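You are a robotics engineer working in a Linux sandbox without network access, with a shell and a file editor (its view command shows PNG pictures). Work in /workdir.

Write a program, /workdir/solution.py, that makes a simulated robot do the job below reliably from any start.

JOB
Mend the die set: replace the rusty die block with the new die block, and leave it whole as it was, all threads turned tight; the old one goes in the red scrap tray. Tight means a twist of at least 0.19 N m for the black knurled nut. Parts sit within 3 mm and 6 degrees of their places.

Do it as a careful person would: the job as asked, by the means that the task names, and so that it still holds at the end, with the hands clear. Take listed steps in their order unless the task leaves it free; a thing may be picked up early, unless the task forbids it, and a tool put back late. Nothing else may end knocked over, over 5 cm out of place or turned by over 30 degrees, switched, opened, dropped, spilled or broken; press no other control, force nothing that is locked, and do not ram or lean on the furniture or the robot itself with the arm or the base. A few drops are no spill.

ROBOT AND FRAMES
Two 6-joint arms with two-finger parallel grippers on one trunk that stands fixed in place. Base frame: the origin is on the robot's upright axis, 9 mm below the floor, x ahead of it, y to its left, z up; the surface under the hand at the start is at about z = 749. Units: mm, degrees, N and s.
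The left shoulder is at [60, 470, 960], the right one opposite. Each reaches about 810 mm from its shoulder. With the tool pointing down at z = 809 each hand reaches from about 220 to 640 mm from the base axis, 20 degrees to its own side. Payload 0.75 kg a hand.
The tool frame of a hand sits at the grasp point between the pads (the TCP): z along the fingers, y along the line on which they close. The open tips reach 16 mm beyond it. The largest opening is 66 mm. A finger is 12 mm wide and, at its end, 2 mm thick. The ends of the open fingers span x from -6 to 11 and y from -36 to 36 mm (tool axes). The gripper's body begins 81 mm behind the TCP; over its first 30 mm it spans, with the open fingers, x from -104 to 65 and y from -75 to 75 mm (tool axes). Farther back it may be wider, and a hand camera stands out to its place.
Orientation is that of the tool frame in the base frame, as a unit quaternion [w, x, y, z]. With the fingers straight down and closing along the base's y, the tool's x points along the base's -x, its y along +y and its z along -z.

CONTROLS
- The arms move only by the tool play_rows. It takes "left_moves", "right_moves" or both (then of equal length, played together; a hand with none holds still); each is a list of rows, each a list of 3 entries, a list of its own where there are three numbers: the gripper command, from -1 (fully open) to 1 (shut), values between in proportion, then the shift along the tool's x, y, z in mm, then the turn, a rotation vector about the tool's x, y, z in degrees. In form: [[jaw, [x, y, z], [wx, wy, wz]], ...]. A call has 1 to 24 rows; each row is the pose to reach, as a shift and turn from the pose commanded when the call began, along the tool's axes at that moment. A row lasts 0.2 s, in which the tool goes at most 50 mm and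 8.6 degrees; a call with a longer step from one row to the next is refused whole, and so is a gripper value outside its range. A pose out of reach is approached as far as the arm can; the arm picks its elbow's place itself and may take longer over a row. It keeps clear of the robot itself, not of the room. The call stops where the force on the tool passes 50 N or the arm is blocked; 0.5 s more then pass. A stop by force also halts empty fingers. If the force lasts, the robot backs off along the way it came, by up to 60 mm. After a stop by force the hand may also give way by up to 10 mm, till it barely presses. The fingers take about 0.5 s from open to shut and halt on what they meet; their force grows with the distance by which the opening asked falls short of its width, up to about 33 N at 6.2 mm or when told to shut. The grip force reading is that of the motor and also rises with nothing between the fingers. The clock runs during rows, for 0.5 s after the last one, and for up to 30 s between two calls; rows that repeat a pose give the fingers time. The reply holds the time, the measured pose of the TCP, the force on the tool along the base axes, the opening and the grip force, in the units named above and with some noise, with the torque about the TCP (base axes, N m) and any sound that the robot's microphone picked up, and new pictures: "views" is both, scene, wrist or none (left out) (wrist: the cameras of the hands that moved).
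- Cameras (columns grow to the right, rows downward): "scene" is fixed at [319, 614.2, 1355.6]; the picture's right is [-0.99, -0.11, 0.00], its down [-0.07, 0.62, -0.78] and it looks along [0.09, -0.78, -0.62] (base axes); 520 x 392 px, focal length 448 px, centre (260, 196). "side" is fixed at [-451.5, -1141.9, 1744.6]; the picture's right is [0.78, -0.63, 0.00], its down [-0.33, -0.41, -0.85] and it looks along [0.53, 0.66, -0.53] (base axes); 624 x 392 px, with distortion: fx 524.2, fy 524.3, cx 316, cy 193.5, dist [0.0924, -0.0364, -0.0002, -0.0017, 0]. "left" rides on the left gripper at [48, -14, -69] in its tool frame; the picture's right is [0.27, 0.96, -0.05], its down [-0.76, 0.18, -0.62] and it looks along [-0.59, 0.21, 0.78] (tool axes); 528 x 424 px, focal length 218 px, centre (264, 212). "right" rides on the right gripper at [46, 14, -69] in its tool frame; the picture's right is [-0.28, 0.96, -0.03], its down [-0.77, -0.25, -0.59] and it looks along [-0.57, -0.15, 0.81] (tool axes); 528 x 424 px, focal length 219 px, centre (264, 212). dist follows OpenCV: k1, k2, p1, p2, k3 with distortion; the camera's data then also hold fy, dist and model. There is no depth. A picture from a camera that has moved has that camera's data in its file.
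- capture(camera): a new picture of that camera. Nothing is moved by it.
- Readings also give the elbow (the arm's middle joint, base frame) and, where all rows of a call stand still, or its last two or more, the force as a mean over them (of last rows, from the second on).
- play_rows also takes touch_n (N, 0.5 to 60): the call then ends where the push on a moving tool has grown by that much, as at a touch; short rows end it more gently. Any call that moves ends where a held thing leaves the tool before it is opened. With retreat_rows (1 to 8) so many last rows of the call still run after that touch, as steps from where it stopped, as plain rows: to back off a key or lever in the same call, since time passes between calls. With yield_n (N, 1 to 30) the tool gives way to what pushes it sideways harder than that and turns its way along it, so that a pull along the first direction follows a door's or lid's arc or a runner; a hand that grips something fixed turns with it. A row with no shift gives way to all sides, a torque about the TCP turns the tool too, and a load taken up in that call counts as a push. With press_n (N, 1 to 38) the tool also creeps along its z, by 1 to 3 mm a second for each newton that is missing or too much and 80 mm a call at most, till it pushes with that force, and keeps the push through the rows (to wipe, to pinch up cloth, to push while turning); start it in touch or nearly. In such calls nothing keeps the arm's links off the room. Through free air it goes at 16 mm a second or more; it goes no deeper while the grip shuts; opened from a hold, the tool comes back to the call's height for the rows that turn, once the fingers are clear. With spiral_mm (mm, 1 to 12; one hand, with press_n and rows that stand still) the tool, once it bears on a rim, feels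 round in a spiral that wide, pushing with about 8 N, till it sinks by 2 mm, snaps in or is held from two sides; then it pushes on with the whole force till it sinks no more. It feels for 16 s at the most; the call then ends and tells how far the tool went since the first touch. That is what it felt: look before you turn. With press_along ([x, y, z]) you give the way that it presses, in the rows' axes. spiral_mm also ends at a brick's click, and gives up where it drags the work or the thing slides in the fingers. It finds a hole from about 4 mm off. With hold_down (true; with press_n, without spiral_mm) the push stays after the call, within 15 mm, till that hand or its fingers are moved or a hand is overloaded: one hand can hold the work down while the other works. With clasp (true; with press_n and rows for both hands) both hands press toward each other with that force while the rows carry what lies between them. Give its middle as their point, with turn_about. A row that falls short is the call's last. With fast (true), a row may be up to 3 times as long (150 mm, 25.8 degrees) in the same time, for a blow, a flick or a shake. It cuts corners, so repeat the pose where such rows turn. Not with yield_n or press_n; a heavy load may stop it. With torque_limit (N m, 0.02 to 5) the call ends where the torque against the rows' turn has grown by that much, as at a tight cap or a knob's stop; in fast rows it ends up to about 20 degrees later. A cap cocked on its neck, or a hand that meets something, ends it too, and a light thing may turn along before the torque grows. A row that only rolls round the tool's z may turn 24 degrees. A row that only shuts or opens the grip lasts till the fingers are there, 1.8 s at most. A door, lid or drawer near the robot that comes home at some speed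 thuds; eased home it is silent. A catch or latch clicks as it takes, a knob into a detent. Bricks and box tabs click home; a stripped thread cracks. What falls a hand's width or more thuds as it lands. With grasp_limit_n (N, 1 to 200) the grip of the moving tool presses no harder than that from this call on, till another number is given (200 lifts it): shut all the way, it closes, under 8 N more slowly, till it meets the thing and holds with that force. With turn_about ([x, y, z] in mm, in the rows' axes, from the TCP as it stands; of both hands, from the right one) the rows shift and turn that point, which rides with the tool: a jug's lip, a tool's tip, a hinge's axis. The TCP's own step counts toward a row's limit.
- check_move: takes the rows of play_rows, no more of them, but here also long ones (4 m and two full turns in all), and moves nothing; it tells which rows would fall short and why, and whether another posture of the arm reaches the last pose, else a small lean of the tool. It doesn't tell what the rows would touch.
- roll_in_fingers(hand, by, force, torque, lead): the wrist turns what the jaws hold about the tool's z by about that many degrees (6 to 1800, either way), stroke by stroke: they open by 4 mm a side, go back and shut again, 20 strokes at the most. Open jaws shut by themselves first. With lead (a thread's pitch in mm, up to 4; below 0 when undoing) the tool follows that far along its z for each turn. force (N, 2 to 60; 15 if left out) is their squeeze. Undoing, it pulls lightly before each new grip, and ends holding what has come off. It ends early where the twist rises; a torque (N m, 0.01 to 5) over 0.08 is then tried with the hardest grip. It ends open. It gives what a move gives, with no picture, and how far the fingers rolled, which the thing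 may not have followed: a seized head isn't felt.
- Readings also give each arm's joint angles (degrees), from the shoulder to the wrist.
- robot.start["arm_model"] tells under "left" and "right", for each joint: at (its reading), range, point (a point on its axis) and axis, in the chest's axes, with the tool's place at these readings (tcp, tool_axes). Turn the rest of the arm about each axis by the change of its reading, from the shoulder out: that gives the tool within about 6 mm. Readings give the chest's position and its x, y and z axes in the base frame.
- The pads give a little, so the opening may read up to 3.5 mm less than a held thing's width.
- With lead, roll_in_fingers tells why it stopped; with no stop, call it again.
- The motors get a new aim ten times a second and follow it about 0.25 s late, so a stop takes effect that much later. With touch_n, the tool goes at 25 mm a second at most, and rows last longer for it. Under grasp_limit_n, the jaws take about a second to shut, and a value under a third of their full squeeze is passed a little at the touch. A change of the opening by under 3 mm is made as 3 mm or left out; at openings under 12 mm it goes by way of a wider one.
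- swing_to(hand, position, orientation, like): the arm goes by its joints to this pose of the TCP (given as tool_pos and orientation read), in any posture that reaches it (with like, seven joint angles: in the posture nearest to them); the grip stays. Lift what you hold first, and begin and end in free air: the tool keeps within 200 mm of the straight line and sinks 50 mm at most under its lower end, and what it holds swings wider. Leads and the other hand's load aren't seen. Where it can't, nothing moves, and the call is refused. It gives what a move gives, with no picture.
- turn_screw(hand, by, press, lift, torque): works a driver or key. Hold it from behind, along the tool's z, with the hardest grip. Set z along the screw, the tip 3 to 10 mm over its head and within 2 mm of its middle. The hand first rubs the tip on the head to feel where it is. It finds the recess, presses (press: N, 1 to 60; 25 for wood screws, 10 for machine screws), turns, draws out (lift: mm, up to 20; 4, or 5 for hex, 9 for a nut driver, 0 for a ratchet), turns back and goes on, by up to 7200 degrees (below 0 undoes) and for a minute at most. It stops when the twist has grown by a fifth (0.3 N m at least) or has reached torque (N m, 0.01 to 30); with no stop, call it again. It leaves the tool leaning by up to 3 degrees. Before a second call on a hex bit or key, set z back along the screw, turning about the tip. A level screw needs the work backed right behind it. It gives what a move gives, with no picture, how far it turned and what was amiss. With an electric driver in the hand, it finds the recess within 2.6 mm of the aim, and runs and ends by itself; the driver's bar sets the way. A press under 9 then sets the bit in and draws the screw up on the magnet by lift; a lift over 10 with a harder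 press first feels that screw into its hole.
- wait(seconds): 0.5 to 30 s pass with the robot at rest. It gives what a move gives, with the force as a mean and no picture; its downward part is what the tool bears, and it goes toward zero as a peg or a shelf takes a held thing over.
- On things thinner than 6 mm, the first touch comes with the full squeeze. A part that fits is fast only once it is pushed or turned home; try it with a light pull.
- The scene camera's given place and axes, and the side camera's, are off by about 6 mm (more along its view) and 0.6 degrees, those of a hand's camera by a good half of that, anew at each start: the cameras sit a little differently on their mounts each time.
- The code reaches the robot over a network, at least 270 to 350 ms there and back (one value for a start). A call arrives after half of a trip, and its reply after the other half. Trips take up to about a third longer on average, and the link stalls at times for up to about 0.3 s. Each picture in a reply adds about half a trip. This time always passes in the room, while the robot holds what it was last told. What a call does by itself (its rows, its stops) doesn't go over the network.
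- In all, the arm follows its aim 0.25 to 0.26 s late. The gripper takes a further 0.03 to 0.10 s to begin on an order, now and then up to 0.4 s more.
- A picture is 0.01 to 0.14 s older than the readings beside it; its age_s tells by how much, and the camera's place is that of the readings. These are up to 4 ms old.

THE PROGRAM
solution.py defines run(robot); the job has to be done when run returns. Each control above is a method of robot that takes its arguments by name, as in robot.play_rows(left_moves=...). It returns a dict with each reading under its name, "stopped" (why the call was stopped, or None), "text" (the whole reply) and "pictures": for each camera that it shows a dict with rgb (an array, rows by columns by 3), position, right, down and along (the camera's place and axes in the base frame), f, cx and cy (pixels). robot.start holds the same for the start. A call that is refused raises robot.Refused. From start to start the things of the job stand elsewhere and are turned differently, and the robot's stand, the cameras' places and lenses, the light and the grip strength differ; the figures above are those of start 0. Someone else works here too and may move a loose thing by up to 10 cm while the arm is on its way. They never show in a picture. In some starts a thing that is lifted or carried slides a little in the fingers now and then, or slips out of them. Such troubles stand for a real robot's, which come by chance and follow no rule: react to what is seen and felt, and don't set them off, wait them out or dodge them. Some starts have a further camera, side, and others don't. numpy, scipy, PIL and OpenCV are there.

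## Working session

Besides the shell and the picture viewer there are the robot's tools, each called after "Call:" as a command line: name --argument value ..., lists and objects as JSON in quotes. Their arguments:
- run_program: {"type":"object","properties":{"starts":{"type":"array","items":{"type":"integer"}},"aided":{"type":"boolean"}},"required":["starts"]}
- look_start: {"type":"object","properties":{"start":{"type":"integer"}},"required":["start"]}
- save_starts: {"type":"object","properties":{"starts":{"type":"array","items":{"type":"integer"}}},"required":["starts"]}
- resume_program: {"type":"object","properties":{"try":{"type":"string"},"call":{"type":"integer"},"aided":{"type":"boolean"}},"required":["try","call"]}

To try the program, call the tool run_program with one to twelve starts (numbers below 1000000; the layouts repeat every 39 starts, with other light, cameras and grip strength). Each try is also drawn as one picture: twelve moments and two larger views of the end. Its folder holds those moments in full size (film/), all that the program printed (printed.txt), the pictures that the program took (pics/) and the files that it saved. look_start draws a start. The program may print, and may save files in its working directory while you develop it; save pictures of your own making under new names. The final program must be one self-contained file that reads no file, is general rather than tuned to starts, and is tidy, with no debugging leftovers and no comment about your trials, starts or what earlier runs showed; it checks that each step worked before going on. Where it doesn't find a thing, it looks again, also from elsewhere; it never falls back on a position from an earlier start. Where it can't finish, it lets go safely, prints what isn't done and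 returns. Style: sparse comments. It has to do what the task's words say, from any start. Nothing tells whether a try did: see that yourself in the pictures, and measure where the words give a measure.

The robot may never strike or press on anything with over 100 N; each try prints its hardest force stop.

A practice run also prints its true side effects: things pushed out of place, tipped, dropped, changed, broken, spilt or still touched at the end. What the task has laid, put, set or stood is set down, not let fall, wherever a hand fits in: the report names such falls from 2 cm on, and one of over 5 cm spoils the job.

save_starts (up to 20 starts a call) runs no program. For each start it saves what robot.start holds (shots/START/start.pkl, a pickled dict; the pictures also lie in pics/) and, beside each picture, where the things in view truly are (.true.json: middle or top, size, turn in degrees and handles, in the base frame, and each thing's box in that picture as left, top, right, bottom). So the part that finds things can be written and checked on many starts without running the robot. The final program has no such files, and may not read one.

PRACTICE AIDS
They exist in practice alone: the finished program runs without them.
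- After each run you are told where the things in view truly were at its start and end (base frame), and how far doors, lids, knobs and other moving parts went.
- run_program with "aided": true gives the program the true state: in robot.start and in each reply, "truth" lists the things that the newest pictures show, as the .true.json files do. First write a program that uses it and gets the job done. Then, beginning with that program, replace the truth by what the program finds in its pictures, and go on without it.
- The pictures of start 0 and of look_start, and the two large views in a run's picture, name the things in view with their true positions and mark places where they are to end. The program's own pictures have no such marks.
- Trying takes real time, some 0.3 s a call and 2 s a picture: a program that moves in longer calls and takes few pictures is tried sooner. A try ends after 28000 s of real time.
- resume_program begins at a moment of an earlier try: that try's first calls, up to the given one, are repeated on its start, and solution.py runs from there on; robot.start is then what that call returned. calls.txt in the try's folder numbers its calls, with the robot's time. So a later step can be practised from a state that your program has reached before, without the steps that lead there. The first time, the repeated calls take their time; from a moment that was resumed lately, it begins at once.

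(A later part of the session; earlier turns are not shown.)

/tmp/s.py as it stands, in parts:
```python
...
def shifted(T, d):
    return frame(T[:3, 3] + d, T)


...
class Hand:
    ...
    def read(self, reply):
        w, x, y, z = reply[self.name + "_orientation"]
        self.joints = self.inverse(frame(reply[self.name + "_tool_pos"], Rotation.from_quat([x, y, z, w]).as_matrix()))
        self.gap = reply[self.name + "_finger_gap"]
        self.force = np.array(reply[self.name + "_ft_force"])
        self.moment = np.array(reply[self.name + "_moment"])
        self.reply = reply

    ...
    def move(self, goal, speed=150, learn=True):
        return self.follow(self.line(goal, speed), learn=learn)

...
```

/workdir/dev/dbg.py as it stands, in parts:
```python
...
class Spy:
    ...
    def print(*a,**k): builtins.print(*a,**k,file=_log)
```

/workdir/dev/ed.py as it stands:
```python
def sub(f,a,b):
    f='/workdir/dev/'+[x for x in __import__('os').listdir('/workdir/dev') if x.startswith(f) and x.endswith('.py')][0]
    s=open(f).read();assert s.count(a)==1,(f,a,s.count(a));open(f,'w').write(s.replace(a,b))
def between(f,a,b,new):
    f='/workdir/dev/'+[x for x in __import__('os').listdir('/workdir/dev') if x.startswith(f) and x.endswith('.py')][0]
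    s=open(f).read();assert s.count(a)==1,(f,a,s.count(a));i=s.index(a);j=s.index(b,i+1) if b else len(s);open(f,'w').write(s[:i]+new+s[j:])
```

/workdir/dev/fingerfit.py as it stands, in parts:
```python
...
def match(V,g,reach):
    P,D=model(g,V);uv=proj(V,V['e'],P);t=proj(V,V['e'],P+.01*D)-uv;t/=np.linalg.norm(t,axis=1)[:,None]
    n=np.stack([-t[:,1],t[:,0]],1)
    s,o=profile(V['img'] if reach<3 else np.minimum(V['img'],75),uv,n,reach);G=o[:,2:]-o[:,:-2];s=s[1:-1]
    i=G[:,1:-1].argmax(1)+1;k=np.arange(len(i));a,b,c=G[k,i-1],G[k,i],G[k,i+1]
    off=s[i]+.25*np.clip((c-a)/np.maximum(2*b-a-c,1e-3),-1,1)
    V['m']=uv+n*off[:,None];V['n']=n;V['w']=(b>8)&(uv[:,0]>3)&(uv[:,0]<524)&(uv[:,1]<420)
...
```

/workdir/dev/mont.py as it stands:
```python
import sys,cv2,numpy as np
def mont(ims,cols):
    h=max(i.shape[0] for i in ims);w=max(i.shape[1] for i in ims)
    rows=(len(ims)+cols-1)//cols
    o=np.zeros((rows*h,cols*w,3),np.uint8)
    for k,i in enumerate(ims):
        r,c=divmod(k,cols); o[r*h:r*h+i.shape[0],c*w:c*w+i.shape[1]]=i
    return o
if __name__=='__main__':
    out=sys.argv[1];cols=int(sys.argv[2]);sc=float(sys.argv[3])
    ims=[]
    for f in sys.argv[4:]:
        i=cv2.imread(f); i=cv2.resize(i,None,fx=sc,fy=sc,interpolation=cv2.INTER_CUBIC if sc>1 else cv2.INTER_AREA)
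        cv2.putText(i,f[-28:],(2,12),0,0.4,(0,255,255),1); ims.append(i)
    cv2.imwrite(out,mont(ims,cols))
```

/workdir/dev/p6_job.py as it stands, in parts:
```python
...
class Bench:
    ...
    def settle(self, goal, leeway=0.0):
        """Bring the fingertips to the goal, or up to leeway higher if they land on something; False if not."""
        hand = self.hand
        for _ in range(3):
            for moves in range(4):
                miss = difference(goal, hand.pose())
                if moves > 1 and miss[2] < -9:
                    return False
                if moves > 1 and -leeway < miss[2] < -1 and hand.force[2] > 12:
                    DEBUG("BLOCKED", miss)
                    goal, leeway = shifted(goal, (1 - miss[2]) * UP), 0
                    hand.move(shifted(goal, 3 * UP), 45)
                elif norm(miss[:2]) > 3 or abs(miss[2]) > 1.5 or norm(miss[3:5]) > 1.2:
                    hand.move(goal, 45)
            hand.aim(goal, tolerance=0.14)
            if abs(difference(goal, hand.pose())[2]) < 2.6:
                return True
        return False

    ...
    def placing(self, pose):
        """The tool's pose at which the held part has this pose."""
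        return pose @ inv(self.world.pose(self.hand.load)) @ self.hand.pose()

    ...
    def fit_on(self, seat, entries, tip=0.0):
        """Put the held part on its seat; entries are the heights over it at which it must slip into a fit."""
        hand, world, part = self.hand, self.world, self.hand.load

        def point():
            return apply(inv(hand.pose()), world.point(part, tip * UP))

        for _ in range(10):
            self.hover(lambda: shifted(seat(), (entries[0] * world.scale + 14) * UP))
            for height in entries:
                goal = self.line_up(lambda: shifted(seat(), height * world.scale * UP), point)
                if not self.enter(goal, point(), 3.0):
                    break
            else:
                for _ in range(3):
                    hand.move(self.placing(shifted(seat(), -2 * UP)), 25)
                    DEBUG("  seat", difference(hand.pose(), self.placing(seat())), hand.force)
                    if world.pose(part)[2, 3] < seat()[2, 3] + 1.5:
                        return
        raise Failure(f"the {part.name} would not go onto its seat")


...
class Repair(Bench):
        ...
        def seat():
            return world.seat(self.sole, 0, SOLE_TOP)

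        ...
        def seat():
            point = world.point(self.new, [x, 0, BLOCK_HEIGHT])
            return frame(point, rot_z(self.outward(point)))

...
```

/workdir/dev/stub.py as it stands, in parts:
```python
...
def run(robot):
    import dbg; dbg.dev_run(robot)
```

```bash
cd /workdir && ls runs/041_start419 | head -150 | tr '\n' ' '; python dev/mont.py /tmp/m.png 2 0.6 runs/041_start419/f230.jpg runs/041_start419/f238.jpg runs/041_start421/f269.jpg runs/041_start421/f275.jpg
```

```text
calls.txt ck_nuts.pkl ck_survey.pkl ck_take_apart.pkl f007.jpg f009.jpg f018.jpg f028.jpg f030.jpg f033.jpg f048.jpg f058.jpg f070.jpg f082.jpg f090.jpg f111.jpg f123.jpg f137.jpg f147.jpg f155.jpg f175.jpg f183.jpg f195.jpg f202.jpg f213.jpg f217.jpg f221.jpg f228.jpg f230.jpg f238.jpg f250.jpg f252.jpg f261.jpg f278.jpg f280.jpg f289.jpg f302.jpg f304.jpg f313.jpg f326.jpg f328.jpg f338.jpg f350.jpg f352.jpg f358.jpg f372.jpg f374.jpg f378.jpg f391.jpg f393.jpg f402.jpg f415.jpg f417.jpg f426.jpg f441.jpg f443.jpg f452.jpg film film.png log.txt pics printed.txt solution.py trace.txt v007.pkl v009.pkl v018.pkl v028.pkl v030.pkl v033.pkl v048.pkl v058.pkl v070.pkl v082.pkl v090.pkl v111.pkl v123.pkl v137.pkl v147.pkl v155.pkl v175.pkl v183.pkl v195.pkl v202.pkl v213.pkl v217.pkl v221.pkl v228.pkl v230.pkl v238.pkl v250.pkl v252.pkl v261.pkl v278.pkl v280.pkl v289.pkl v302.pkl v304.pkl v313.pkl v326.pkl v328.pkl v338.pkl v350.pkl v352.pkl v358.pkl v372.pkl v374.pkl v378.pkl v391.pkl v393.pkl v402.pkl v415.pkl v417.pkl v426.pkl v441.pkl v443.pkl v452.pkl 
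```

View /tmp/m.png

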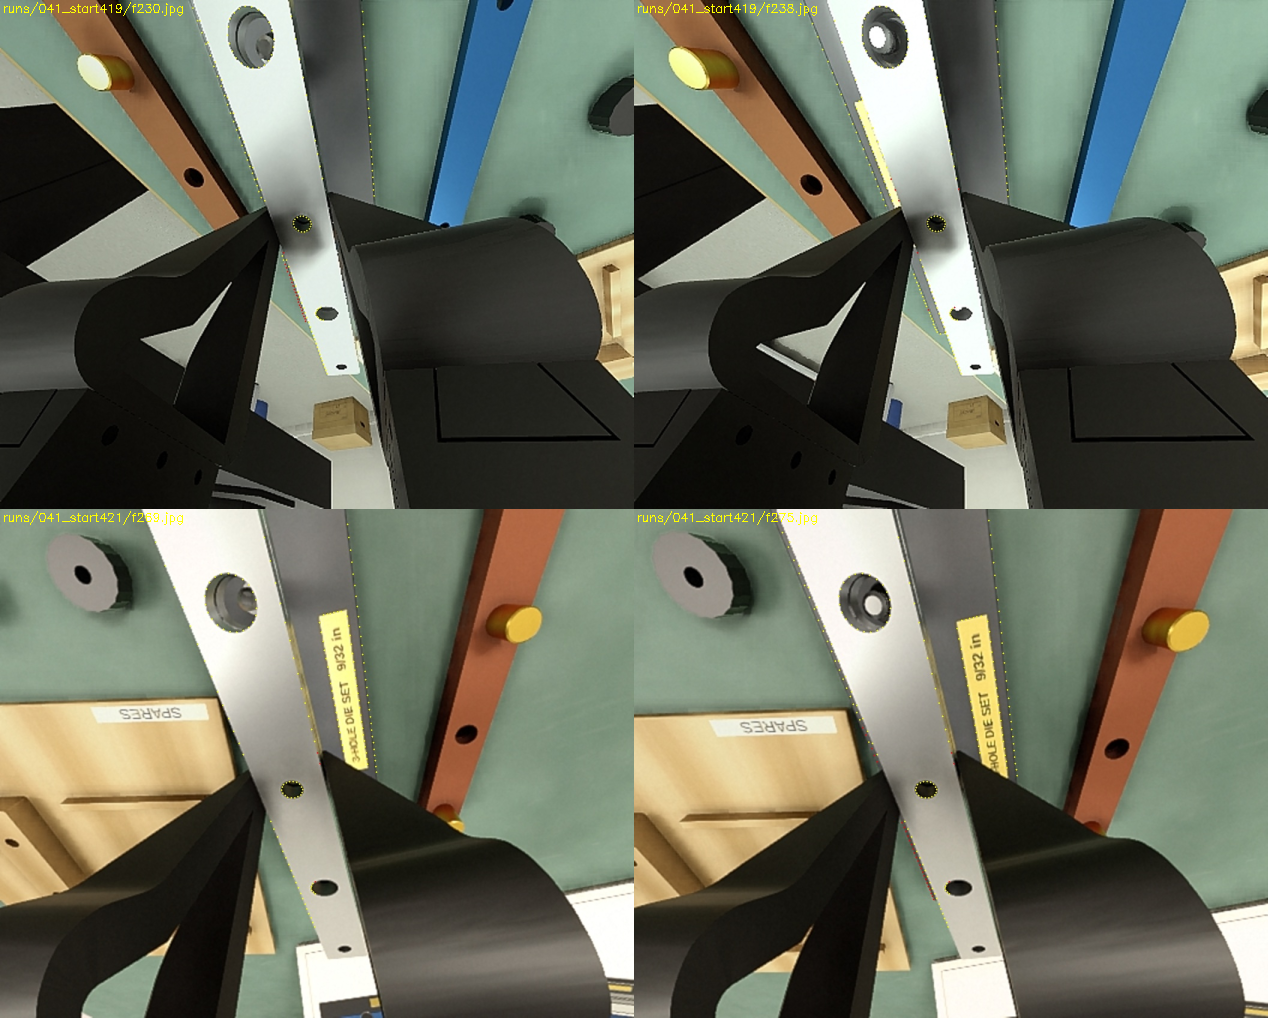

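```bash
cd /workdir/dev && cat > /tmp/e.py <<'E'
from ed import *
sub('p6','''                for _ in range(3):
                    hand.move(self.placing(shifted(seat(), -2 * UP)), 25)''','''                for allowance in (1.5, 2.5, 4.0):
                    hand.move(self.placing(shifted(seat(), -2 * UP)), 25)''')
sub('p6','seat()[2, 3] + 1.5:','seat()[2, 3] + allowance:')
E
PYTHONPATH=. python /tmp/e.py; cd ..; grep -hE "^  seat \[ *\S+ +\S+ +(2\.[5-9]|[3-9]\.)" runs/0[34]*/log.txt /dev/null -H | cut -c1-150; echo; awk '/== scrap_old_block done/{p=1} p' runs/041_start406/log.txt | cut -c1-230; grep -E "^(76[0-9]|77[0-3]) |!!" runs/041_start406/trace.txt | sed -E 's/q-c \[[^]]*\] sag \[[^]]*\]//' | cut -c1-230
```

```text
runs/033_start201/log.txt:  seat [ 0.21  0.28  3.39  0.08 -0.12  0.58] [-0.6 -1.2  7.1]
runs/033_start201/log.txt:  seat [ 0.2   0.37  3.39  0.   -0.19  0.42] [-5.6 -7.1  8.9]
runs/033_start201/log.txt:  seat [ 0.3   0.37  3.29  0.   -0.19  0.42] [-4.2 -5.6 12.4]
runs/041_start413/log.txt:  seat [ 1.09  3.13  2.51  0.4  -0.25  0.12] [-4.6 -6.5  3.7]
runs/041_start421/log.txt:  seat [ 1.4  -0.26  8.33  0.21 -0.15 -0.07] [-6.8 -7.4 14.9]
runs/041_start421/log.txt:  seat [ 4.73  2.19  7.64  0.87 -1.08 -0.08] [-4.1 -4.  22.6]
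runs/041_start421/log.txt:  seat [ 4.72  2.09  7.73  0.76 -1.08 -0.08] [-7.1 -8.7 25.5]

== scrap_old_block done: call 753 t 1229 k 0.944
slide [50.62 57.08 -0.02 -0.03 -0.08  6.34] {0: np.float64(76.29229307316109), -92: np.float64(66.25007621983683), 92: np.float64(86.3670251020673)}
   f758 die:160/160(x22/22) retainer:76/80(x10/10) nut:46/67 nut:38/50 
take retainer [ 0.03  0.6  -0.61  0.04 -0.12  0.15] 20.0
slid [-0.02  0.   -0.38 -0.    0.    0.04] [ 0.63  2.15  6.43  0.82 -0.46 -0.11] [-16.3 -19.5 -12.5] 20.0
   f769 die:18/142(x3/18) new:41/47(x0/0) retainer:0/71(x0/10) nut:0/67 nut:0/67 
   f769 die:20/142(x4/19) new:3/40(x0/0) retainer:26/72(x0/10) nut:0/67 nut:2/48 
LOST die set
STOP 770 stopped in row 3 (right hand): the arm was blocked; the commanded pose is now the measured [5.9 9.  1.3] [-0.23  0.23 -0.06]
SHORT 770 [ 3.78  3.67 45.91  1.21 -1.08 -0.04]
cand die set [371. -74.] -44 ['191/191 x23/23', '22/46 x0/0'] 132
cand die set [375. -74.] -44 ['215/221 x33/39', '42/60 x1/1'] 122
FOUND die set [-33.58 -34.21   0.01  -0.01   0.02   3.43] []
slide [33.26 32.11 -0.    0.01 -0.02 -3.31] {0: np.float64(46.23468021946307), -92: np.float64(51.5455146184344), 92: np.float64(40.92388828627653)}
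   f778 die:160/160(x22/22) retainer:70/77(x10/10) nut:45/67 nut:33/46 
take retainer [ 0.61  0.16 -0.91 -0.03 -0.22 -0.15] 20.0
slid [-0.18  0.    0.13 -0.   -0.   -0.06] [-4.21 -0.79  5.58 -0.42  0.79 -0.13] [1.9 7.2 7.1] 20.0
   f788 die:41/167(x1/22) retainer:22/79(x2/10) nut:7/67 nut:4/44 
   f788 die:41/167(x1/22) retainer:7/79(x2/10) nut:12/67 nut:7/46 
LOST die set
cand die set [386. -60.] -48 ['204/204 x30/30', '39/61 x2/2'] 155
cand die set [387. -58.] -48 ['215/221 x33/39', '39/60 x1/1'] 119
FOUND die set [-15.33 -15.24  -0.    -0.01   0.01  -0.44] []
slide [20.75 16.62 -0.    0.01 -0.01  0.57] {0: np.float64(26.580684568372682), -92: np.float64(25.666270685503136), 92: np.float64(27.49524291825255)}
   f795 die:162/162(x22/22) retainer:75/80(x10/10) nut:52/67 nut:37/48 
take retainer [ 0.44  0.31 -1.07 -0.19  0.02  0.06] 20.0
slid [-0.22  0.   -0.22 -0.   -0.   -0.15] [-2.86  0.06  6.32 -0.3   0.54  0.21] [-23.9 -28.8  -1.5] 20.0
   f811 die:32/169(x2/22) retainer:5/79(x3/10) nut:18/67 nut:5/48 
   f811 die:26/167(x2/22) retainer:5/79(x3/10) nut:17/67 nut:9/46 
LOST die set
cand die set [389. -54.] -48 ['206/206 x31/31', '44/61 x2/2'] 161
cand die set [391. -55.] -48 ['216/221 x34/39', '32/60 x1/1'] 113
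FOUND die set [-12.13 -12.67  -0.05   0.     0.01  -0.48] []
slide [16.46 13.49 -0.01 -0.   -0.01  0.42] {0: np.float64(21.281798316594724), -92: np.float64(20.612787448512517), 92: np.float64(21.950892995560675)}
   f818 die:163/163(x22/22) retainer:75/80(x10/10) nut:49/67 nut:37/48 
take retainer [ 0.19  0.53 -0.01  0.1   0.07  0.12] 20.0
slid [-0.16  0.   -0.67 -0.   -0.   -0.18] [ 1.59 -1.9   2.46  0.16  0.13  0.34] [-13.7 -17.8 -11.5] 20.0
   f831 die:167/167(x22/22) retainer:76/78(x10/10) nut:43/67 nut:30/46 
== put_set_back done: call 833 t 1388 k 0.944
760 r n3 j1.0 p [356.5 -86.2 786.9] q [ 53.4  38.2  86.9  -3.4  52.8 -70.6]  g 20.0 33.1 F [1.8, 2.0, 3.5] M [-0.44, 0.25, 0.01] grip<take<slide_set<put_set_back
761 r n11 j1.0 p [404.9 -37.2 792.1] q [ 52.7  51.   60.7  -3.7  67.2 -77.6]  g 20.0 33.3 F [-24.4, -30.9, 8.6] M [-0.29, -0.03, 0.0] follow<drag<slide_set<put_set_back
762 r n3 j1.0 p [406.4 -35.3 792.2] q [ 52.6  51.3  60.1  -3.6  67.2 -76.7]  g 20.0 33.5 F [-23.2, -30.5, -0.6] M [-0.02, -0.02, -0.05] follow<drag<slide_set<put_set_back
763 r n4 j1.0 p [409.3 -28.1 793.5] q [ 52.7  51.5  59.4  -3.3  65.9 -77.5]  g 20.0 33.5 F [-10.2, -13.3, -12.0] M [0.31, -0.31, 0.03] follow<drag<slide_set<put_set_back
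764 r n3 j1.0 p [409.  -28.4 793.6] q [ 52.8  51.5  59.4  -3.3  66.  -77.4]  g 20.0 33.1 F [-16.3, -19.5, -12.5] M [0.44, -0.39, 0.07] follow<drag<slide_set<put_set_back
765 r n1 j1.0 p [408.3 -28.9 791.8] q [ 52.9  51.7  59.5  -3.5  66.  -77.2]  g 20.0 32.8 F [3.1, 4.2, 1.0] M [0.02, -0.23, 0.03] follow<relax<drag<slide_set
766 r n1 j1.0 p [407.8 -29.4 791.3] q [ 52.9  51.6  59.7  -3.6  66.  -77.1]  g 19.8 32.5 F [2.4, 3.4, 4.7] M [0.21, -0.26, -0.02] follow<relax<let_go<slide_set
767 r n3 j-0.5 p [406.3 -31.6 785.1] q [ 52.8  52.1  60.   -3.3  65.8 -77.3]  g 50.0 0.7 F [1.7, 3.0, -6.1] M [-0.07, -0.11, 0.08] grip<let_go<slide_set<put_set_back
768 r n5 j-0.5 p [397.3 -44.3 794.5] q [ 52.8  52.2  58.   -3.4  73.4 -77.3]  g 50.8 2.5 F [11.2, 13.6, -21.9] M [0.36, -0.27, 0.12] follow<move<let_go<slide_set
770 r n3 j-0.5 p [392.8 -48.4 799.3] q [ 52.9  51.9  57.7  -3.2  75.8 -77.3]  g 49.8 0.0 F [5.9, 9.0, 1.3] M [-0.23, 0.23, -0.06] follow<move<go<travel
   !! stopped in row 3 (right hand): the arm was blocked; the commanded pose is now the measured one | []
771 r n6 j-0.5 p [395.9 -47.3 837. ] q [ 52.8  48.9  55.8  -3.5  79.8 -77.1]  g 49.8 0.2 F [-1.7, -1.7, -6.9] M [0.31, -0.19, 0.03] follow<move<go<travel
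772 r n18 j-0.5 p [ 350.6  -82.6 1110.1] q [54.8 19.4 54.6 -4.  94.4 57.4]  g 49.8 0.0 F [-0.3, -1.8, -7.2] M [0.31, -0.17, 0.07] follow<move<go<travel
```

```bash
cd /workdir; grep -B3 -A4 -E "LOST" runs/041_start413/log.txt | cut -c1-200; echo; grep -B2 -A3 SHORT runs/041_start421/log.txt | cut -c1-200; echo; grep -E "TEXT|DROPPED|FOUND|SITS ret" runs/041_start415/log.txt | cut -c1-200
```

```text
   f576 die:58/58(x8/8) new:43/48(x2/2) retainer:43/50(x10/10) nut:13/67 
   f598 die:57/57(x8/8) new:42/47(x2/2) retainer:33/40(x10/10) nut:11/67 
   f598 die:57/57(x8/8) new:42/47(x2/2) retainer:33/40(x10/10) nut:11/67 
LOST die set
   f601 die:69/93(x10/10) new:10/51(x1/1) retainer:9/65(x9/10) nut:58/67 
take nut [ 0.85  0.45  1.12  0.06 -0.03  0.03] 23.4
   f622 die:57/58(x8/8) new:25/48(x2/2) retainer:11/51(x10/10) nut:46/67 
   f647 die:57/57(x8/8) new:41/47(x2/2) retainer:41/48(x10/10) nut:41/67 
--
  tight 0.43 23.4 [] []
   f832 die:34/116(x3/9) new:7/40(x0/0) retainer:8/94(x1/11) nut:10/62 
   f832 die:59/135(x5/19) retainer:16/106(x0/10) nut:4/67 
LOST die set
cand die set [310. -48.] -96 ['227/228 x46/46', '61/61 x2/2'] 188
cand die set [312. -49.] -96 ['221/221 x39/39', '59/59 x0/0'] 144
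FOUND die set [ 14.17  -1.26   0.02  -0.11  -0.16 -18.12] []
   f838 die:137/137(x16/16) new:47/48(x0/0) retainer:84/85(x10/10) nut:47/54 
--
DROPPED 865 [393.78  60.75 790.98]
   f869 rusty:53/181(x11/94) 
   f869 rusty:31/194(x22/99) 
LOST rusty die block
cand rusty die block [389.  59.] 98 ['245/252 x127/134'] 107
cand rusty die block [394.  58.] 99 ['249/252 x131/134'] 86
FOUND rusty die block [-0.3  -0.68  0.51  0.24 -0.99 -0.41] []
slide [-17.02   1.74   0.01  -0.04  -0.02  -0.  ] {0: np.float64(17.10599625118807), -92: np.float64(17.106052096221845), 92: np.float64(17.10614811815588)}

  seat [ 4.73  2.19  7.64  0.87 -1.08 -0.08] [-4.1 -4.  22.6]
  seat [ 4.72  2.09  7.73  0.76 -1.08 -0.08] [-7.1 -8.7 25.5]
SHORT 369 [ 2.69  2.86 23.32  1.44 -1.64  0.11]
   f371 new:11/96(x7/48) [ 0.62 -0.18 -0.56  0.89  2.79  0.33]
   f371 new:97/97(x48/48) [ 2.36 -0.2   5.42  0.93  3.49  0.41]
   f371 die:74/80(x3/8) 

FOUND die set [   446.83   -148.77 -10006.62     -0.        0.01   -129.37] []
FOUND new die block [  373.34  -430.97 -9988.97     1.12     0.11   -37.85] []
  TEXT 199 stopped in row 5 (right hand): the held thing left the tool; the commanded pose is now the measured one
DROPPED 199 [ 434.53 -179.91  871.2 ]
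SITS retainer None 47 116 True [ 0.    0.14  0.   -0.03  0.   -0.69]
SITS retainer 0 12 149 True [-0.    0.35  0.03 -0.09  0.   -0.12]
SITS retainer 60 0 96 True [0. 0. 0. 0. 0. 0.]
FOUND retainer [-0.74 -0.9  51.58 -2.18 -1.26 -0.78] []
  TEXT 372 stopped in row 5 (right hand): the held thing left the tool; the commanded pose is now the measured one
DROPPED 372 [452.81 -58.6  834.8 ]
SITS retainer None 1 72 False [-0.04 -0.06 -0.02  0.02 -0.01  0.04]
SITS retainer 0 4 149 False [-0.01  0.13  0.03 -0.03 -0.    0.08]
SITS retainer 60 5 95 False [-0.19 -0.06  0.02  0.01  0.01 -0.06]
FOUND retainer [-2.9   0.51  1.07  0.34  0.79  0.14] []
SITS retainer None 73 124 True [ 0.03 -0.18  0.11  0.05 -0.   -0.22]
FOUND die set [ 7.71  9.99  0.22  0.   -0.03  3.21] []
FOUND scrap tray [   481.48    200.07 -10000.06      0.01      0.       23.5 ] []
```

Call:
run_program --starts '[419,421,423,424,425,426,427,428,429,430,431,432]'

```text
start 419: the program ran to its end; ended at 1162 s after 681 calls; force stops 0; side effects: none; picture: runs/042_start419/film.png
truly, at the start (base frame, mm): die set sole middle [434.0, -109.0, 775.0], turned -118.0 degrees; new die block middle [404.0, -382.0, 767.0], turned 13.0 degrees; punch pin middle [386.0, -200.0, 773.0], turned -118.0 degrees; blue retainer middle [434.0, -109.0, 792.0], turned -118.0 degrees; black knurled nut middle [458.0, -63.0, 803.0], turned -118.0 degrees; black knurled nut middle [410.0, -154.0, 804.0], turned -68.0 degrees; rusty die block middle [434.0, -109.0, 765.0], turned -118.0 degrees; red scrap tray top [468.0, 224.0, 752.0], turned -98.0 degrees; spares board middle [485.0, -383.0, 758.0], turned -81.0 degrees; red scrap tray middle [468.0, 224.0, 765.0], turned -98.0 degrees
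truly, at the end (base frame, mm): die set sole middle [431.0, -107.0, 775.0], turned -117.0 degrees; new die block middle [431.0, -108.0, 765.0], turned -117.0 degrees; blue retainer middle [431.0, -108.0, 792.0], turned -118.0 degrees; black knurled nut middle [454.0, -62.0, 803.0], turned -84.0 degrees; black knurled nut middle [407.0, -153.0, 803.0], turned 20.0 degrees; rusty die block middle [469.0, 227.0, 759.0], turned -8.0 degrees; red scrap tray top [467.0, 230.0, 752.0], turned -98.0 degrees; spares board middle [485.0, -383.0, 758.0], turned -81.0 degrees; red scrap tray middle [467.0, 230.0, 765.0], turned -98.0 degrees

start 421: the program ran to its end; ended at 1293 s after 782 calls; force stops 0; side effects: none; picture: runs/042_start421/film.png
truly, at the start (base frame, mm): die set sole middle [474.0, -38.0, 767.0], turned -122.0 degrees; new die block middle [480.0, -307.0, 758.0], turned -168.0 degrees; punch pin middle [531.0, 51.0, 765.0], turned -122.0 degrees; punch pin middle [474.0, -38.0, 765.0], turned -122.0 degrees; punch pin middle [417.0, -128.0, 765.0], turned -122.0 degrees; blue retainer middle [474.0, -38.0, 785.0], turned -122.0 degrees; black knurled nut middle [503.0, 7.0, 798.0], turned 86.0 degrees; black knurled nut middle [446.0, -83.0, 797.0], turned -122.0 degrees; rusty die block middle [474.0, -38.0, 757.0], turned -122.0 degrees; red scrap tray top [404.0, 273.0, 744.0], turned -86.0 degrees; red scrap tray middle [404.0, 273.0, 757.0], turned -86.0 degrees; spares board middle [510.0, -332.0, 750.0], turned -105.0 degrees; die set leaflet middle [747.0, -16.0, 872.0], turned -86.0 degrees
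truly, at the end (base frame, mm): die set sole middle [473.0, -39.0, 767.0], turned -124.0 degrees; new die block middle [473.0, -39.0, 757.0], turned -124.0 degrees; punch pin middle [533.0, 50.0, 765.0], turned -143.0 degrees; punch pin middle [474.0, -39.0, 765.0], turned -144.0 degrees; punch pin middle [414.0, -127.0, 765.0], turned -145.0 degrees; blue retainer middle [473.0, -39.0, 785.0], turned -124.0 degrees; black knurled nut middle [503.0, 5.0, 797.0], turned 33.0 degrees; black knurled nut middle [443.0, -83.0, 797.0], turned 41.0 degrees; rusty die block middle [406.0, 269.0, 751.0], turned -176.0 degrees; red scrap tray top [405.0, 272.0, 744.0], turned -86.0 degrees; red scrap tray middle [405.0, 272.0, 757.0], turned -86.0 degrees; spares board middle [511.0, -333.0, 750.0], turned -104.0 degrees

start 423: the program ran to its end; ended at 1229 s after 751 calls; force stops 0; side effects: none; picture: runs/042_start423/film.png
truly, at the start (base frame, mm): die set sole middle [484.0, -61.0, 774.0], turned -56.0 degrees; new die block middle [427.0, -353.0, 766.0], turned 43.0 degrees; punch pin middle [422.0, 31.0, 772.0], turned -56.0 degrees; punch pin middle [484.0, -61.0, 772.0], turned -56.0 degrees; punch pin middle [546.0, -154.0, 772.0], turned -56.0 degrees; blue retainer middle [484.0, -61.0, 793.0], turned -56.0 degrees; black knurled nut middle [453.0, -15.0, 805.0], turned -56.0 degrees; black knurled nut middle [515.0, -108.0, 805.0], turned -56.0 degrees; rusty die block middle [484.0, -61.0, 764.0], turned -56.0 degrees; red scrap tray top [444.0, 240.0, 750.0], turned -74.0 degrees; red scrap tray middle [444.0, 240.0, 764.0], turned -74.0 degrees; spares board middle [494.0, -419.0, 756.0], turned -90.0 degrees; die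 set leaflet middle [720.0, -53.0, 878.0], turned -83.0 degrees
truly, at the end (base frame, mm): die set sole middle [481.0, -61.0, 774.0], turned -59.0 degrees; new die block middle [480.0, -61.0, 764.0], turned -59.0 degrees; punch pin middle [424.0, 35.0, 772.0], turned -54.0 degrees; punch pin middle [480.0, -61.0, 772.0], turned -73.0 degrees; blue retainer middle [481.0, -61.0, 793.0], turned 121.0 degrees; black knurled nut middle [452.0, -13.0, 805.0], turned 124.0 degrees; black knurled nut middle [509.0, -109.0, 805.0], turned 42.0 degrees; rusty die block middle [442.0, 238.0, 757.0], turned 16.0 degrees; red scrap tray top [444.0, 240.0, 750.0], turned -74.0 degrees; spares board middle [494.0, -419.0, 756.0], turned -90.0 degrees; red scrap tray middle [444.0, 240.0, 764.0], turned -74.0 degrees

start 424: the program ran to its end; ended at 1185 s after 709 calls; force stops 0; side effects: none; picture: runs/042_start424/film.png
truly, at the start (base frame, mm): die set sole middle [460.0, -109.0, 777.0], turned -80.0 degrees; new die block middle [446.0, -341.0, 760.0], turned 137.0 degrees; blue retainer middle [460.0, -109.0, 795.0], turned -80.0 degrees; black knurled nut middle [450.0, -55.0, 808.0], turned -80.0 degrees; black knurled nut middle [469.0, -162.0, 808.0], turned -76.0 degrees; rusty die block middle [460.0, -109.0, 766.0], turned -80.0 degrees; red scrap tray top [526.0, 196.0, 753.0], turned -90.0 degrees; red scrap tray middle [526.0, 196.0, 766.0], turned -90.0 degrees; die set leaflet middle [741.0, -214.0, 881.0], turned -93.0 degrees
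truly, at the end (base frame, mm): die set sole middle [461.0, -110.0, 777.0], turned -80.0 degrees; new die block middle [461.0, -110.0, 766.0], turned -80.0 degrees; blue retainer middle [461.0, -110.0, 795.0], turned -80.0 degrees; black knurled nut middle [451.0, -56.0, 807.0], turned 107.0 degrees; black knurled nut middle [471.0, -163.0, 807.0], turned 125.0 degrees; rusty die block middle [526.0, 195.0, 760.0], turned 0.0 degrees; red scrap tray top [526.0, 196.0, 753.0], turned -90.0 degrees; spares board middle [428.0, -503.0, 759.0], turned -113.0 degrees; red scrap tray middle [526.0, 196.0, 766.0], turned -90.0 degrees

start 425: the program ran to its end; ended at 1038 s after 637 calls; force stops 0; side effects: none; picture: runs/042_start425/film.png
truly, at the start (base frame, mm): die set sole middle [439.0, -98.0, 771.0], turned -126.0 degrees; new die block middle [531.0, -340.0, 764.0], turned -22.0 degrees; punch pin middle [439.0, -98.0, 769.0], turned -126.0 degrees; punch pin middle [377.0, -183.0, 769.0], turned -126.0 degrees; blue retainer middle [439.0, -98.0, 789.0], turned -126.0 degrees; black knurled nut middle [470.0, -56.0, 800.0], turned -126.0 degrees; black knurled nut middle [408.0, -141.0, 800.0], turned -126.0 degrees; rusty die block middle [439.0, -98.0, 761.0], turned -126.0 degrees; red scrap tray top [495.0, 199.0, 748.0], turned -124.0 degrees; red scrap tray middle [495.0, 199.0, 761.0], turned -124.0 degrees; spares board middle [510.0, -386.0, 754.0], turned -95.0 degrees
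truly, at the end (base frame, mm): die set sole middle [437.0, -101.0, 771.0], turned -121.0 degrees; new die block middle [437.0, -101.0, 761.0], turned -121.0 degrees; punch pin middle [492.0, -12.0, 769.0], turned -115.0 degrees; punch pin middle [383.0, -191.0, 769.0], turned -110.0 degrees; blue retainer middle [437.0, -102.0, 789.0], turned -121.0 degrees; black knurled nut middle [464.0, -57.0, 800.0], turned -134.0 degrees; black knurled nut middle [410.0, -146.0, 800.0], turned 146.0 degrees; rusty die block middle [495.0, 196.0, 755.0], turned -34.0 degrees; red scrap tray top [495.0, 199.0, 748.0], turned -124.0 degrees; spares board middle [510.0, -386.0, 754.0], turned -95.0 degrees; red scrap tray middle [495.0, 199.0, 761.0], turned -124.0 degrees

start 426: the program ran to its end; ended at 1251 s after 733 calls; force stops 0; side effects: none; picture: runs/042_start426/film.png
truly, at the start (base frame, mm): die set sole middle [339.0, -3.0, 757.0], turned -118.0 degrees; new die block middle [469.0, -275.0, 744.0], turned 82.0 degrees; blue retainer middle [339.0, -3.0, 774.0], turned -118.0 degrees; black knurled nut middle [363.0, 42.0, 786.0], turned 80.0 degrees; black knurled nut middle [316.0, -48.0, 786.0], turned 33.0 degrees; rusty die block middle [339.0, -3.0, 747.0], turned -118.0 degrees; red scrap tray top [423.0, 317.0, 735.0], turned -72.0 degrees; red scrap tray middle [423.0, 317.0, 747.0], turned -72.0 degrees; spares board middle [482.0, -364.0, 741.0], turned -77.0 degrees; die set leaflet middle [718.0, -58.0, 864.0], turned -85.0 degrees
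truly, at the end (base frame, mm): die set sole middle [340.0, -3.0, 757.0], turned -116.0 degrees; new die block middle [340.0, -4.0, 747.0], turned -116.0 degrees; blue retainer middle [340.0, -3.0, 774.0], turned -116.0 degrees; black knurled nut middle [362.0, 42.0, 786.0], turned -132.0 degrees; black knurled nut middle [318.0, -49.0, 786.0], turned 100.0 degrees; rusty die block middle [422.0, 317.0, 742.0], turned -162.0 degrees; red scrap tray top [423.0, 317.0, 735.0], turned -72.0 degrees; red scrap tray middle [423.0, 317.0, 747.0], turned -72.0 degrees; spares board middle [483.0, -364.0, 741.0], turned -77.0 degrees

start 427: the program ran to its end; ended at 1137 s after 655 calls; force stops 0; side effects: none; picture: runs/042_start427/film.png
truly, at the start (base frame, mm): die set sole middle [500.0, -67.0, 779.0], turned -63.0 degrees; new die block middle [469.0, -384.0, 771.0], turned -176.0 degrees; blue retainer middle [500.0, -67.0, 798.0], turned -63.0 degrees; black knurled nut middle [474.0, -16.0, 813.0], turned 99.0 degrees; black knurled nut middle [526.0, -119.0, 812.0], turned 113.0 degrees; rusty die block middle [500.0, -67.0, 768.0], turned -63.0 degrees; red scrap tray top [451.0, 188.0, 753.0], turned -87.0 degrees; red scrap tray middle [451.0, 188.0, 768.0], turned -87.0 degrees; spares board middle [478.0, -449.0, 760.0], turned -83.0 degrees
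truly, at the end (base frame, mm): die set sole middle [503.0, -68.0, 779.0], turned -65.0 degrees; new die block middle [503.0, -68.0, 768.0], turned -65.0 degrees; punch pin middle [503.0, -69.0, 777.0], turned -85.0 degrees; punch pin middle [553.0, -173.0, 777.0], turned -82.0 degrees; blue retainer middle [503.0, -68.0, 798.0], turned -64.0 degrees; black knurled nut middle [478.0, -16.0, 811.0], turned -43.0 degrees; black knurled nut middle [528.0, -120.0, 811.0], turned -30.0 degrees; rusty die block middle [450.0, 188.0, 761.0], turned -178.0 degrees; spares board middle [478.0, -449.0, 760.0], turned -83.0 degrees; red scrap tray middle [451.0, 188.0, 768.0], turned -87.0 degrees

start 428: the program ran to its end; ended at 986 s after 597 calls; force stops 0; side effects: none; picture: runs/042_start428/film.png
truly, at the start (base frame, mm): die set sole middle [403.0, -73.0, 773.0], turned -70.0 degrees; new die block middle [533.0, -400.0, 764.0], turned 167.0 degrees; punch pin middle [364.0, 33.0, 771.0], turned -70.0 degrees; punch pin middle [403.0, -73.0, 771.0], turned -70.0 degrees; punch pin middle [442.0, -179.0, 771.0], turned -70.0 degrees; blue retainer middle [403.0, -73.0, 792.0], turned -70.0 degrees; black knurled nut middle [383.0, -20.0, 804.0], turned -70.0 degrees; black knurled nut middle [423.0, -126.0, 805.0], turned -69.0 degrees; rusty die block middle [403.0, -73.0, 762.0], turned -70.0 degrees; red scrap tray top [649.0, 252.0, 748.0], turned -85.0 degrees; spares board middle [463.0, -433.0, 754.0], turned -100.0 degrees; die set leaflet middle [766.0, -83.0, 876.0], turned -95.0 degrees; red scrap tray middle [649.0, 252.0, 762.0], turned -85.0 degrees
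truly, at the end (base frame, mm): die set sole middle [404.0, -74.0, 773.0], turned -72.0 degrees; new die block middle [404.0, -74.0, 762.0], turned -72.0 degrees; punch pin middle [369.0, 33.0, 771.0], turned -89.0 degrees; punch pin middle [404.0, -74.0, 771.0], turned -86.0 degrees; punch pin middle [438.0, -181.0, 771.0], turned -72.0 degrees; blue retainer middle [404.0, -74.0, 792.0], turned -71.0 degrees; black knurled nut middle [386.0, -21.0, 804.0], turned 166.0 degrees; black knurled nut middle [422.0, -128.0, 804.0], turned -57.0 degrees; rusty die block middle [648.0, 249.0, 755.0], turned 5.0 degrees; red scrap tray top [649.0, 252.0, 748.0], turned -85.0 degrees; spares board middle [463.0, -433.0, 754.0], turned -100.0 degrees

start 429: the program ran to its end; ended at 1031 s after 629 calls; force stops 0; side effects: none; picture: runs/042_start429/film.png
truly, at the start (base frame, mm): die set sole middle [481.0, -109.0, 777.0], turned -129.0 degrees; new die block middle [430.0, -345.0, 768.0], turned 148.0 degrees; punch pin middle [414.0, -192.0, 775.0], turned -129.0 degrees; blue retainer middle [481.0, -109.0, 795.0], turned -129.0 degrees; black knurled nut middle [515.0, -67.0, 808.0], turned 139.0 degrees; black knurled nut middle [448.0, -150.0, 808.0], turned -82.0 degrees; rusty die block middle [481.0, -109.0, 767.0], turned -129.0 degrees; red scrap tray top [439.0, 141.0, 753.0], turned -103.0 degrees; spares board middle [387.0, -402.0, 760.0], turned -98.0 degrees; die set leaflet middle [704.0, -147.0, 882.0], turned -100.0 degrees; red scrap tray middle [439.0, 141.0, 767.0], turned -103.0 degrees
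truly, at the end (base frame, mm): die set sole middle [483.0, -111.0, 777.0], turned -131.0 degrees; new die block middle [483.0, -110.0, 767.0], turned -131.0 degrees; blue retainer middle [484.0, -110.0, 795.0], turned -131.0 degrees; black knurled nut middle [519.0, -70.0, 807.0], turned -85.0 degrees; black knurled nut middle [448.0, -151.0, 807.0], turned 61.0 degrees; rusty die block middle [437.0, 140.0, 761.0], turned 167.0 degrees; red scrap tray top [439.0, 141.0, 753.0], turned -103.0 degrees; spares board middle [387.0, -402.0, 760.0], turned -98.0 degrees; red scrap tray middle [439.0, 141.0, 767.0], turned -103.0 degrees

start 430: the program ran to its end; ended at 1151 s after 682 calls; force stops 0; side effects: none; picture: runs/042_start430/film.png
truly, at the start (base frame, mm): die set sole middle [444.0, -53.0, 777.0], turned -53.0 degrees; new die block middle [381.0, -412.0, 768.0], turned 4.0 degrees; punch pin middle [374.0, 40.0, 775.0], turned -53.0 degrees; blue retainer middle [444.0, -53.0, 797.0], turned -53.0 degrees; black knurled nut middle [409.0, -7.0, 810.0], turned 53.0 degrees; black knurled nut middle [480.0, -100.0, 811.0], turned 63.0 degrees; rusty die block middle [444.0, -53.0, 766.0], turned -53.0 degrees; red scrap tray top [490.0, 208.0, 751.0], turned -78.0 degrees; red scrap tray middle [490.0, 208.0, 766.0], turned -78.0 degrees
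truly, at the end (base frame, mm): die set sole middle [446.0, -56.0, 777.0], turned -54.0 degrees; new die block middle [446.0, -56.0, 766.0], turned -54.0 degrees; punch pin middle [446.0, -56.0, 775.0], turned -40.0 degrees; punch pin middle [515.0, -151.0, 775.0], turned -61.0 degrees; blue retainer middle [446.0, -56.0, 797.0], turned 126.0 degrees; black knurled nut middle [411.0, -9.0, 810.0], turned -145.0 degrees; black knurled nut middle [480.0, -103.0, 810.0], turned -55.0 degrees; rusty die block middle [490.0, 206.0, 760.0], turned 12.0 degrees; red scrap tray top [490.0, 208.0, 751.0], turned -78.0 degrees; spares board middle [490.0, -468.0, 758.0], turned -81.0 degrees; red scrap tray middle [490.0, 208.0, 766.0], turned -78.0 degrees

start 431: the program ran to its end; ended at 1160 s after 696 calls; force stops 0; side effects: none; picture: runs/042_start431/film.png
truly, at the start (base frame, mm): die set sole middle [434.0, -95.0, 769.0], turned -91.0 degrees; new die block middle [502.0, -411.0, 760.0], turned -32.0 degrees; punch pin middle [436.0, 22.0, 767.0], turned -91.0 degrees; punch pin middle [434.0, -95.0, 767.0], turned -91.0 degrees; blue retainer middle [434.0, -95.0, 789.0], turned -91.0 degrees; black knurled nut middle [435.0, -37.0, 803.0], turned -48.0 degrees; black knurled nut middle [433.0, -153.0, 803.0], turned -111.0 degrees; rusty die block middle [434.0, -95.0, 758.0], turned -91.0 degrees; red scrap tray top [447.0, 205.0, 743.0], turned -76.0 degrees; red scrap tray middle [447.0, 205.0, 758.0], turned -76.0 degrees; spares board middle [422.0, -458.0, 750.0], turned -104.0 degrees
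truly, at the end (base frame, mm): die set sole middle [433.0, -93.0, 769.0], turned -91.0 degrees; new die block middle [432.0, -93.0, 758.0], turned -91.0 degrees; punch pin middle [435.0, 23.0, 767.0], turned -101.0 degrees; punch pin middle [433.0, -93.0, 767.0], turned -76.0 degrees; blue retainer middle [433.0, -93.0, 789.0], turned -92.0 degrees; black knurled nut middle [434.0, -35.0, 802.0], turned 138.0 degrees; black knurled nut middle [431.0, -151.0, 802.0], turned 93.0 degrees; rusty die block middle [447.0, 204.0, 751.0], turned -166.0 degrees; red scrap tray top [447.0, 205.0, 743.0], turned -76.0 degrees; spares board middle [422.0, -458.0, 750.0], turned -104.0 degrees; red scrap tray middle [447.0, 205.0, 758.0], turned -76.0 degrees

start 432: the program ran to its end; ended at 1106 s after 691 calls; force stops 0; side effects: none; picture: runs/042_start432/film.png
truly, at the start (base frame, mm): die set sole middle [436.0, -3.0, 776.0], turned -26.0 degrees; new die block middle [420.0, -288.0, 768.0], turned 165.0 degrees; punch pin middle [342.0, 43.0, 774.0], turned -26.0 degrees; blue retainer middle [436.0, -3.0, 793.0], turned -26.0 degrees; black knurled nut middle [389.0, 20.0, 805.0], turned -26.0 degrees; black knurled nut middle [482.0, -26.0, 805.0], turned 121.0 degrees; rusty die block middle [436.0, -3.0, 766.0], turned -26.0 degrees; red scrap tray top [477.0, 233.0, 753.0], turned -99.0 degrees; red scrap tray middle [477.0, 233.0, 766.0], turned -99.0 degrees
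truly, at the end (base frame, mm): die set sole middle [430.0, -7.0, 776.0], turned -28.0 degrees; new die block middle [430.0, -8.0, 766.0], turned -28.0 degrees; punch pin middle [338.0, 41.0, 774.0], turned -43.0 degrees; punch pin middle [521.0, -57.0, 774.0], turned -54.0 degrees; blue retainer middle [431.0, -8.0, 793.0], turned -28.0 degrees; black knurled nut middle [384.0, 17.0, 805.0], turned -161.0 degrees; black knurled nut middle [476.0, -32.0, 805.0], turned 44.0 degrees; rusty die block middle [479.0, 232.0, 760.0], turned -9.0 degrees; red scrap tray top [477.0, 233.0, 753.0], turned -99.0 degrees; spares board middle [480.0, -347.0, 759.0], turned -79.0 degrees; red scrap tray middle [477.0, 233.0, 766.0], turned -99.0 degrees
```

```bash
cd /workdir && python dev/summ.py 042 200 | grep -v '^start' | cut -c1-210; cat > /tmp/au.py <<'E'
import glob,re,numpy as np,collections
np.set_printoptions(precision=2,suppress=True,linewidth=200)
D=collections.defaultdict(list)
num=lambda l:[float(x) for x in re.findall(r'-?\d+\.?\d*',l)]
for f in sorted(glob.glob('runs/0[34]*_start*/log.txt')):
    if int(f[5:8])<33: continue
    n=f[5:-8].replace('_start',':');L=open(f).read().split('\n')
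    k=[float(l.split()[-1]) for l in L if l.startswith('==')]
    if not k: continue
    k=k[-1];step=0;tight=[];lines=0;part=None;ons=0;rises=0
    for l in L:
        if l.startswith('=='): step+=1
        if l.startswith('take ') or l.startswith('=='):
            if lines: D['lines '+part].append((lines,n))
            lines=0
        if l.startswith('take '):
            part=l.split('[')[0][5:].strip();D['gap/k '+part].append((round((num(l)[-1]+1.5)/k,1),n));D['takez '+part].append((num(l)[2],n))
        if l.startswith('  line'): lines+=1
        if l.startswith('SITS'):
            m=re.match(r'SITS (.*) (None|0|60) (\d+) (\d+) (True|False)',l);g,s=int(m[3]),int(m[4])
            D['sits '+m[1]+' '+m[2]].append((round((g-3)/max(s,1),2)*(1 if m[5]=='True' else -1),n))
        if l.startswith('slot'): D['slot'].append((round(np.mean(num(l)[:2]),3),n))
        if l.startswith('label'): a=sorted(abs(x) for x in num(re.sub(r'int64','',l)))[-2:];D['label'].append((round(a[1]/(a[0]+1),1),n))
        if l.startswith('  rise'): D['rise'+str(step>3)].append((num(l)[0],n))
        if l.startswith('  snug'): D['snug'].append((num(l)[0],n))
        if l.startswith('RETAKE'): D['retake'].append((1,n))
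        if l.startswith('cand'):
            m=re.match(r"cand (.*?) \[.*\['(\d+)/(\d+)",l)
            if m: D['cand '+m[1]].append((round(int(m[2])/max(int(m[3]),1),2),n))
for key in sorted(D):
    v=sorted(D[key]);x=np.array([a for a,_ in v])
    print(key,len(x),np.percentile(x,[0,2,10,50,90,98,100]),v[0][1],v[-1][1])
print(np.sort([a for a,_ in D['slot']]))
for k in('riseFalse','riseTrue'): print(k,np.histogram([a for a,_ in D[k]],[-5,0.5,1,2,3,4,6,10,50])[0])
print(collections.Counter(n for _,n in D['retake']))
E
python /tmp/au.py
```

```text
      397:SITS retainer None 62 114 True ; 626:FOUND die set [-3, -8, 0, 0, 0, 0]
      254:TEXT 262 stopped in row 4 (right hand): the held thing left; 254:STOP; 254:DROPPED; 266:SITS new die block None 9 80 True ; 270:SITS new die block 0 4 207 True ; 274:SITS new die block 60 4 112 Tr
      561:SITS nut None 49 67 True 
      388:SITS retainer None 66 116 True 
      356:SITS retainer None 67 111 True ; 578:FOUND die set [13, -14, 0, 0, 0, 0]
      318:LOST retainer; 318:FOUND retainer [-37, -41, 1, 0, 0, 0]; 349:SITS retainer None 53 112 True ; 575:FOUND die set [-12, -4, 0, 0, 0, -2]
      490:LOST nut; 490:FOUND nut [88, -24, 0, 0, 0, 26]; 625:FOUND die set [-11, 1, 0, 0, 0, -1]
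      638:FOUND die set [10, -5, 0, 0, 0, 0]
      233:TEXT 237 stopped in row 4 (right hand): the held thing left; 233:STOP; 233:DROPPED; 241:SITS new die block None 8 55 True ; 244:SITS new die block 0 5 198 True ; 248:SITS new die block 60 3 139 Tr
cand die set 249 [0.49 0.63 0.78 0.99 1.   1.   1.  ] 035:214 042:432
cand new die block 127 [0.55 0.65 0.85 0.98 1.   1.   1.  ] 042:431 042:432
cand nut 13 [0.54 0.56 0.66 0.99 1.   1.   1.  ] 033:207 042:430
cand retainer 21 [0.87 0.89 0.96 0.99 1.   1.   1.  ] 033:115 041:415
cand rusty die block 4 [0.97 0.97 0.98 0.99 1.   1.   1.  ] 041:413 035:213
cand scrap tray 108 [0.68 0.91 0.95 0.98 0.99 1.   1.  ] 033:203 042:428
gap/k new die block 56 [23.2  23.2  23.3  23.45 23.55 23.6  23.6 ] 035:213 042:426
gap/k nut 212 [25.6 25.6 25.7 26.  26.4 26.5 26.6] 033:203 035:221
gap/k punch pin 156 [12.7 12.8 12.9 13.  13.2 13.2 13.4] 035:214 035:221
gap/k retainer 232 [22.5 22.5 22.6 22.8 22.9 22.9 23. ] 041:419 042:427
gap/k rusty die block 107 [23.2  23.2  23.3  23.4  23.54 23.6  23.6 ] 033:203 042:426
label 54 [ 99.   111.09 129.5  148.   148.   175.73 206.5 ] 035:218 033:209
lines new die block 52 [2.   2.   2.   2.   2.   7.96 8.  ] 033:115 041:413
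lines nut 102 [1. 1. 1. 1. 1. 1. 2.] 033:115 042:431
lines punch pin 156 [1. 1. 1. 1. 1. 1. 3.] 033:115 042:419
lines retainer 52 [1. 1. 1. 1. 1. 1. 3.] 033:115 038:228
riseFalse 743 [-0.6  -0.3  -0.1   0.1   8.4  11.22 13.8 ] 042:430 042:426
riseTrue 107 [-0.5  -0.4  -0.2   0.1   0.4   2.26 14.9 ] 042:430 042:423
sits new die block 0 2 [0.   0.   0.   0.01 0.01 0.01 0.01] 042:421 042:432
sits new die block 60 2 [0.   0.   0.   0.01 0.01 0.01 0.01] 042:432 042:421
sits new die block None 54 [0.07 0.14 0.96 0.98 0.98 0.98 0.98] 042:421 042:431
sits nut 0 3 [0.81 0.81 0.83 0.91 0.93 0.93 0.93] 033:205 035:218
sits nut None 102 [0.46 0.55 0.64 0.81 0.9  0.91 0.93] 035:218 041:415
sits punch pin None 156 [0.7  0.7  0.75 0.82 0.93 0.93 0.93] 033:210 042:429
sits retainer 0 8 [-0.04 -0.04 -0.02 -0.01  0.32  0.8   0.92] 041:413 042:429
sits retainer 60 7 [-0.35 -0.31 -0.16 -0.03 -0.01  0.01  0.01] 041:412 033:115
sits retainer None 59 [-0.25 -0.03  0.44  0.89  0.97  0.98  3.  ] 035:217 041:413
slot 56 [0.   0.   0.   0.   1.27 1.77 1.8 ] 033:115 041:419
snug 125 [ 900. 1200. 1220. 1460. 1920. 1960. 2120.] 035:223 035:220
takez new die block 56 [-1.38 -1.23 -0.92 -0.09  1.02  1.59  2.93] 041:418 035:221
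takez nut 212 [-2.64 -1.95 -1.32 -0.04  1.11  2.05  3.69] 042:421 035:224
takez punch pin 156 [-2.3  -2.   -1.56 -0.47  1.09  2.45  3.45] 038:228 033:211
takez retainer 232 [-3.03 -2.27 -1.36 -0.04  1.21  2.13  2.57] 042:423 038:233
takez rusty die block 107 [-2.56 -1.46 -1.05 -0.01  1.25  2.47  2.55] 042:424 041:413
[0.   0.   0.   0.   0.   0.   0.   0.   0.   0.   0.   0.   0.   0.   0.   0.   0.   0.   0.   0.   0.   0.   0.   0.   0.   0.   0.   0.   0.01 0.01 0.01 0.01 0.01 0.01 0.01 0.01 0.02 0.41 0.43
 0.5  0.61 0.72 0.82 0.84 0.88 0.91 1.01 1.13 1.24 1.27 1.27 1.35 1.65 1.74 1.77 1.8 ]
riseFalse [624   8   3   0   0   7  59  42]
riseTrue [100   1   2   2   0   0   0   2]
Counter()
```

```bash
cd /workdir && for s in 419 425 427 429; do grep -B1 "SITS retainer None" runs/042_start$s/log.txt | cut -c1-160; done; python - <<'E'
import re,subprocess,glob
fs=[]
for s in (419,429):
    L=open(f'/workdir/runs/042_start{s}/log.txt').read().split('\n')
    i=[k for k,l in enumerate(L) if l.startswith('SITS retainer None')][-1]
    fs.append(f'/workdir/runs/042_start{s}/'+L[i-1].split()[0]+'.jpg')
subprocess.run(['python','/workdir/dev/mont.py','/tmp/m.png','2','0.55']+fs)
E
```

```text
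   f397 die:133/133(x17/17) 
SITS retainer None 62 114 True [ 0.17  0.12 -0.02 -0.   -0.03 -0.13]
   f362 die:138/138(x14/14) new:17/19(x0/0) 
SITS retainer None 110 119 True [-0.05  0.2   0.05 -0.06  0.03 -0.09]
   f356 die:136/138(x18/18) 
SITS retainer None 67 111 True [-0.01  0.13  0.05  0.02 -0.03 -0.01]
   f349 die:132/132(x16/16) 
SITS retainer None 53 112 True [-0.08 -0.07  0.14  0.02  0.01  0.02]
```

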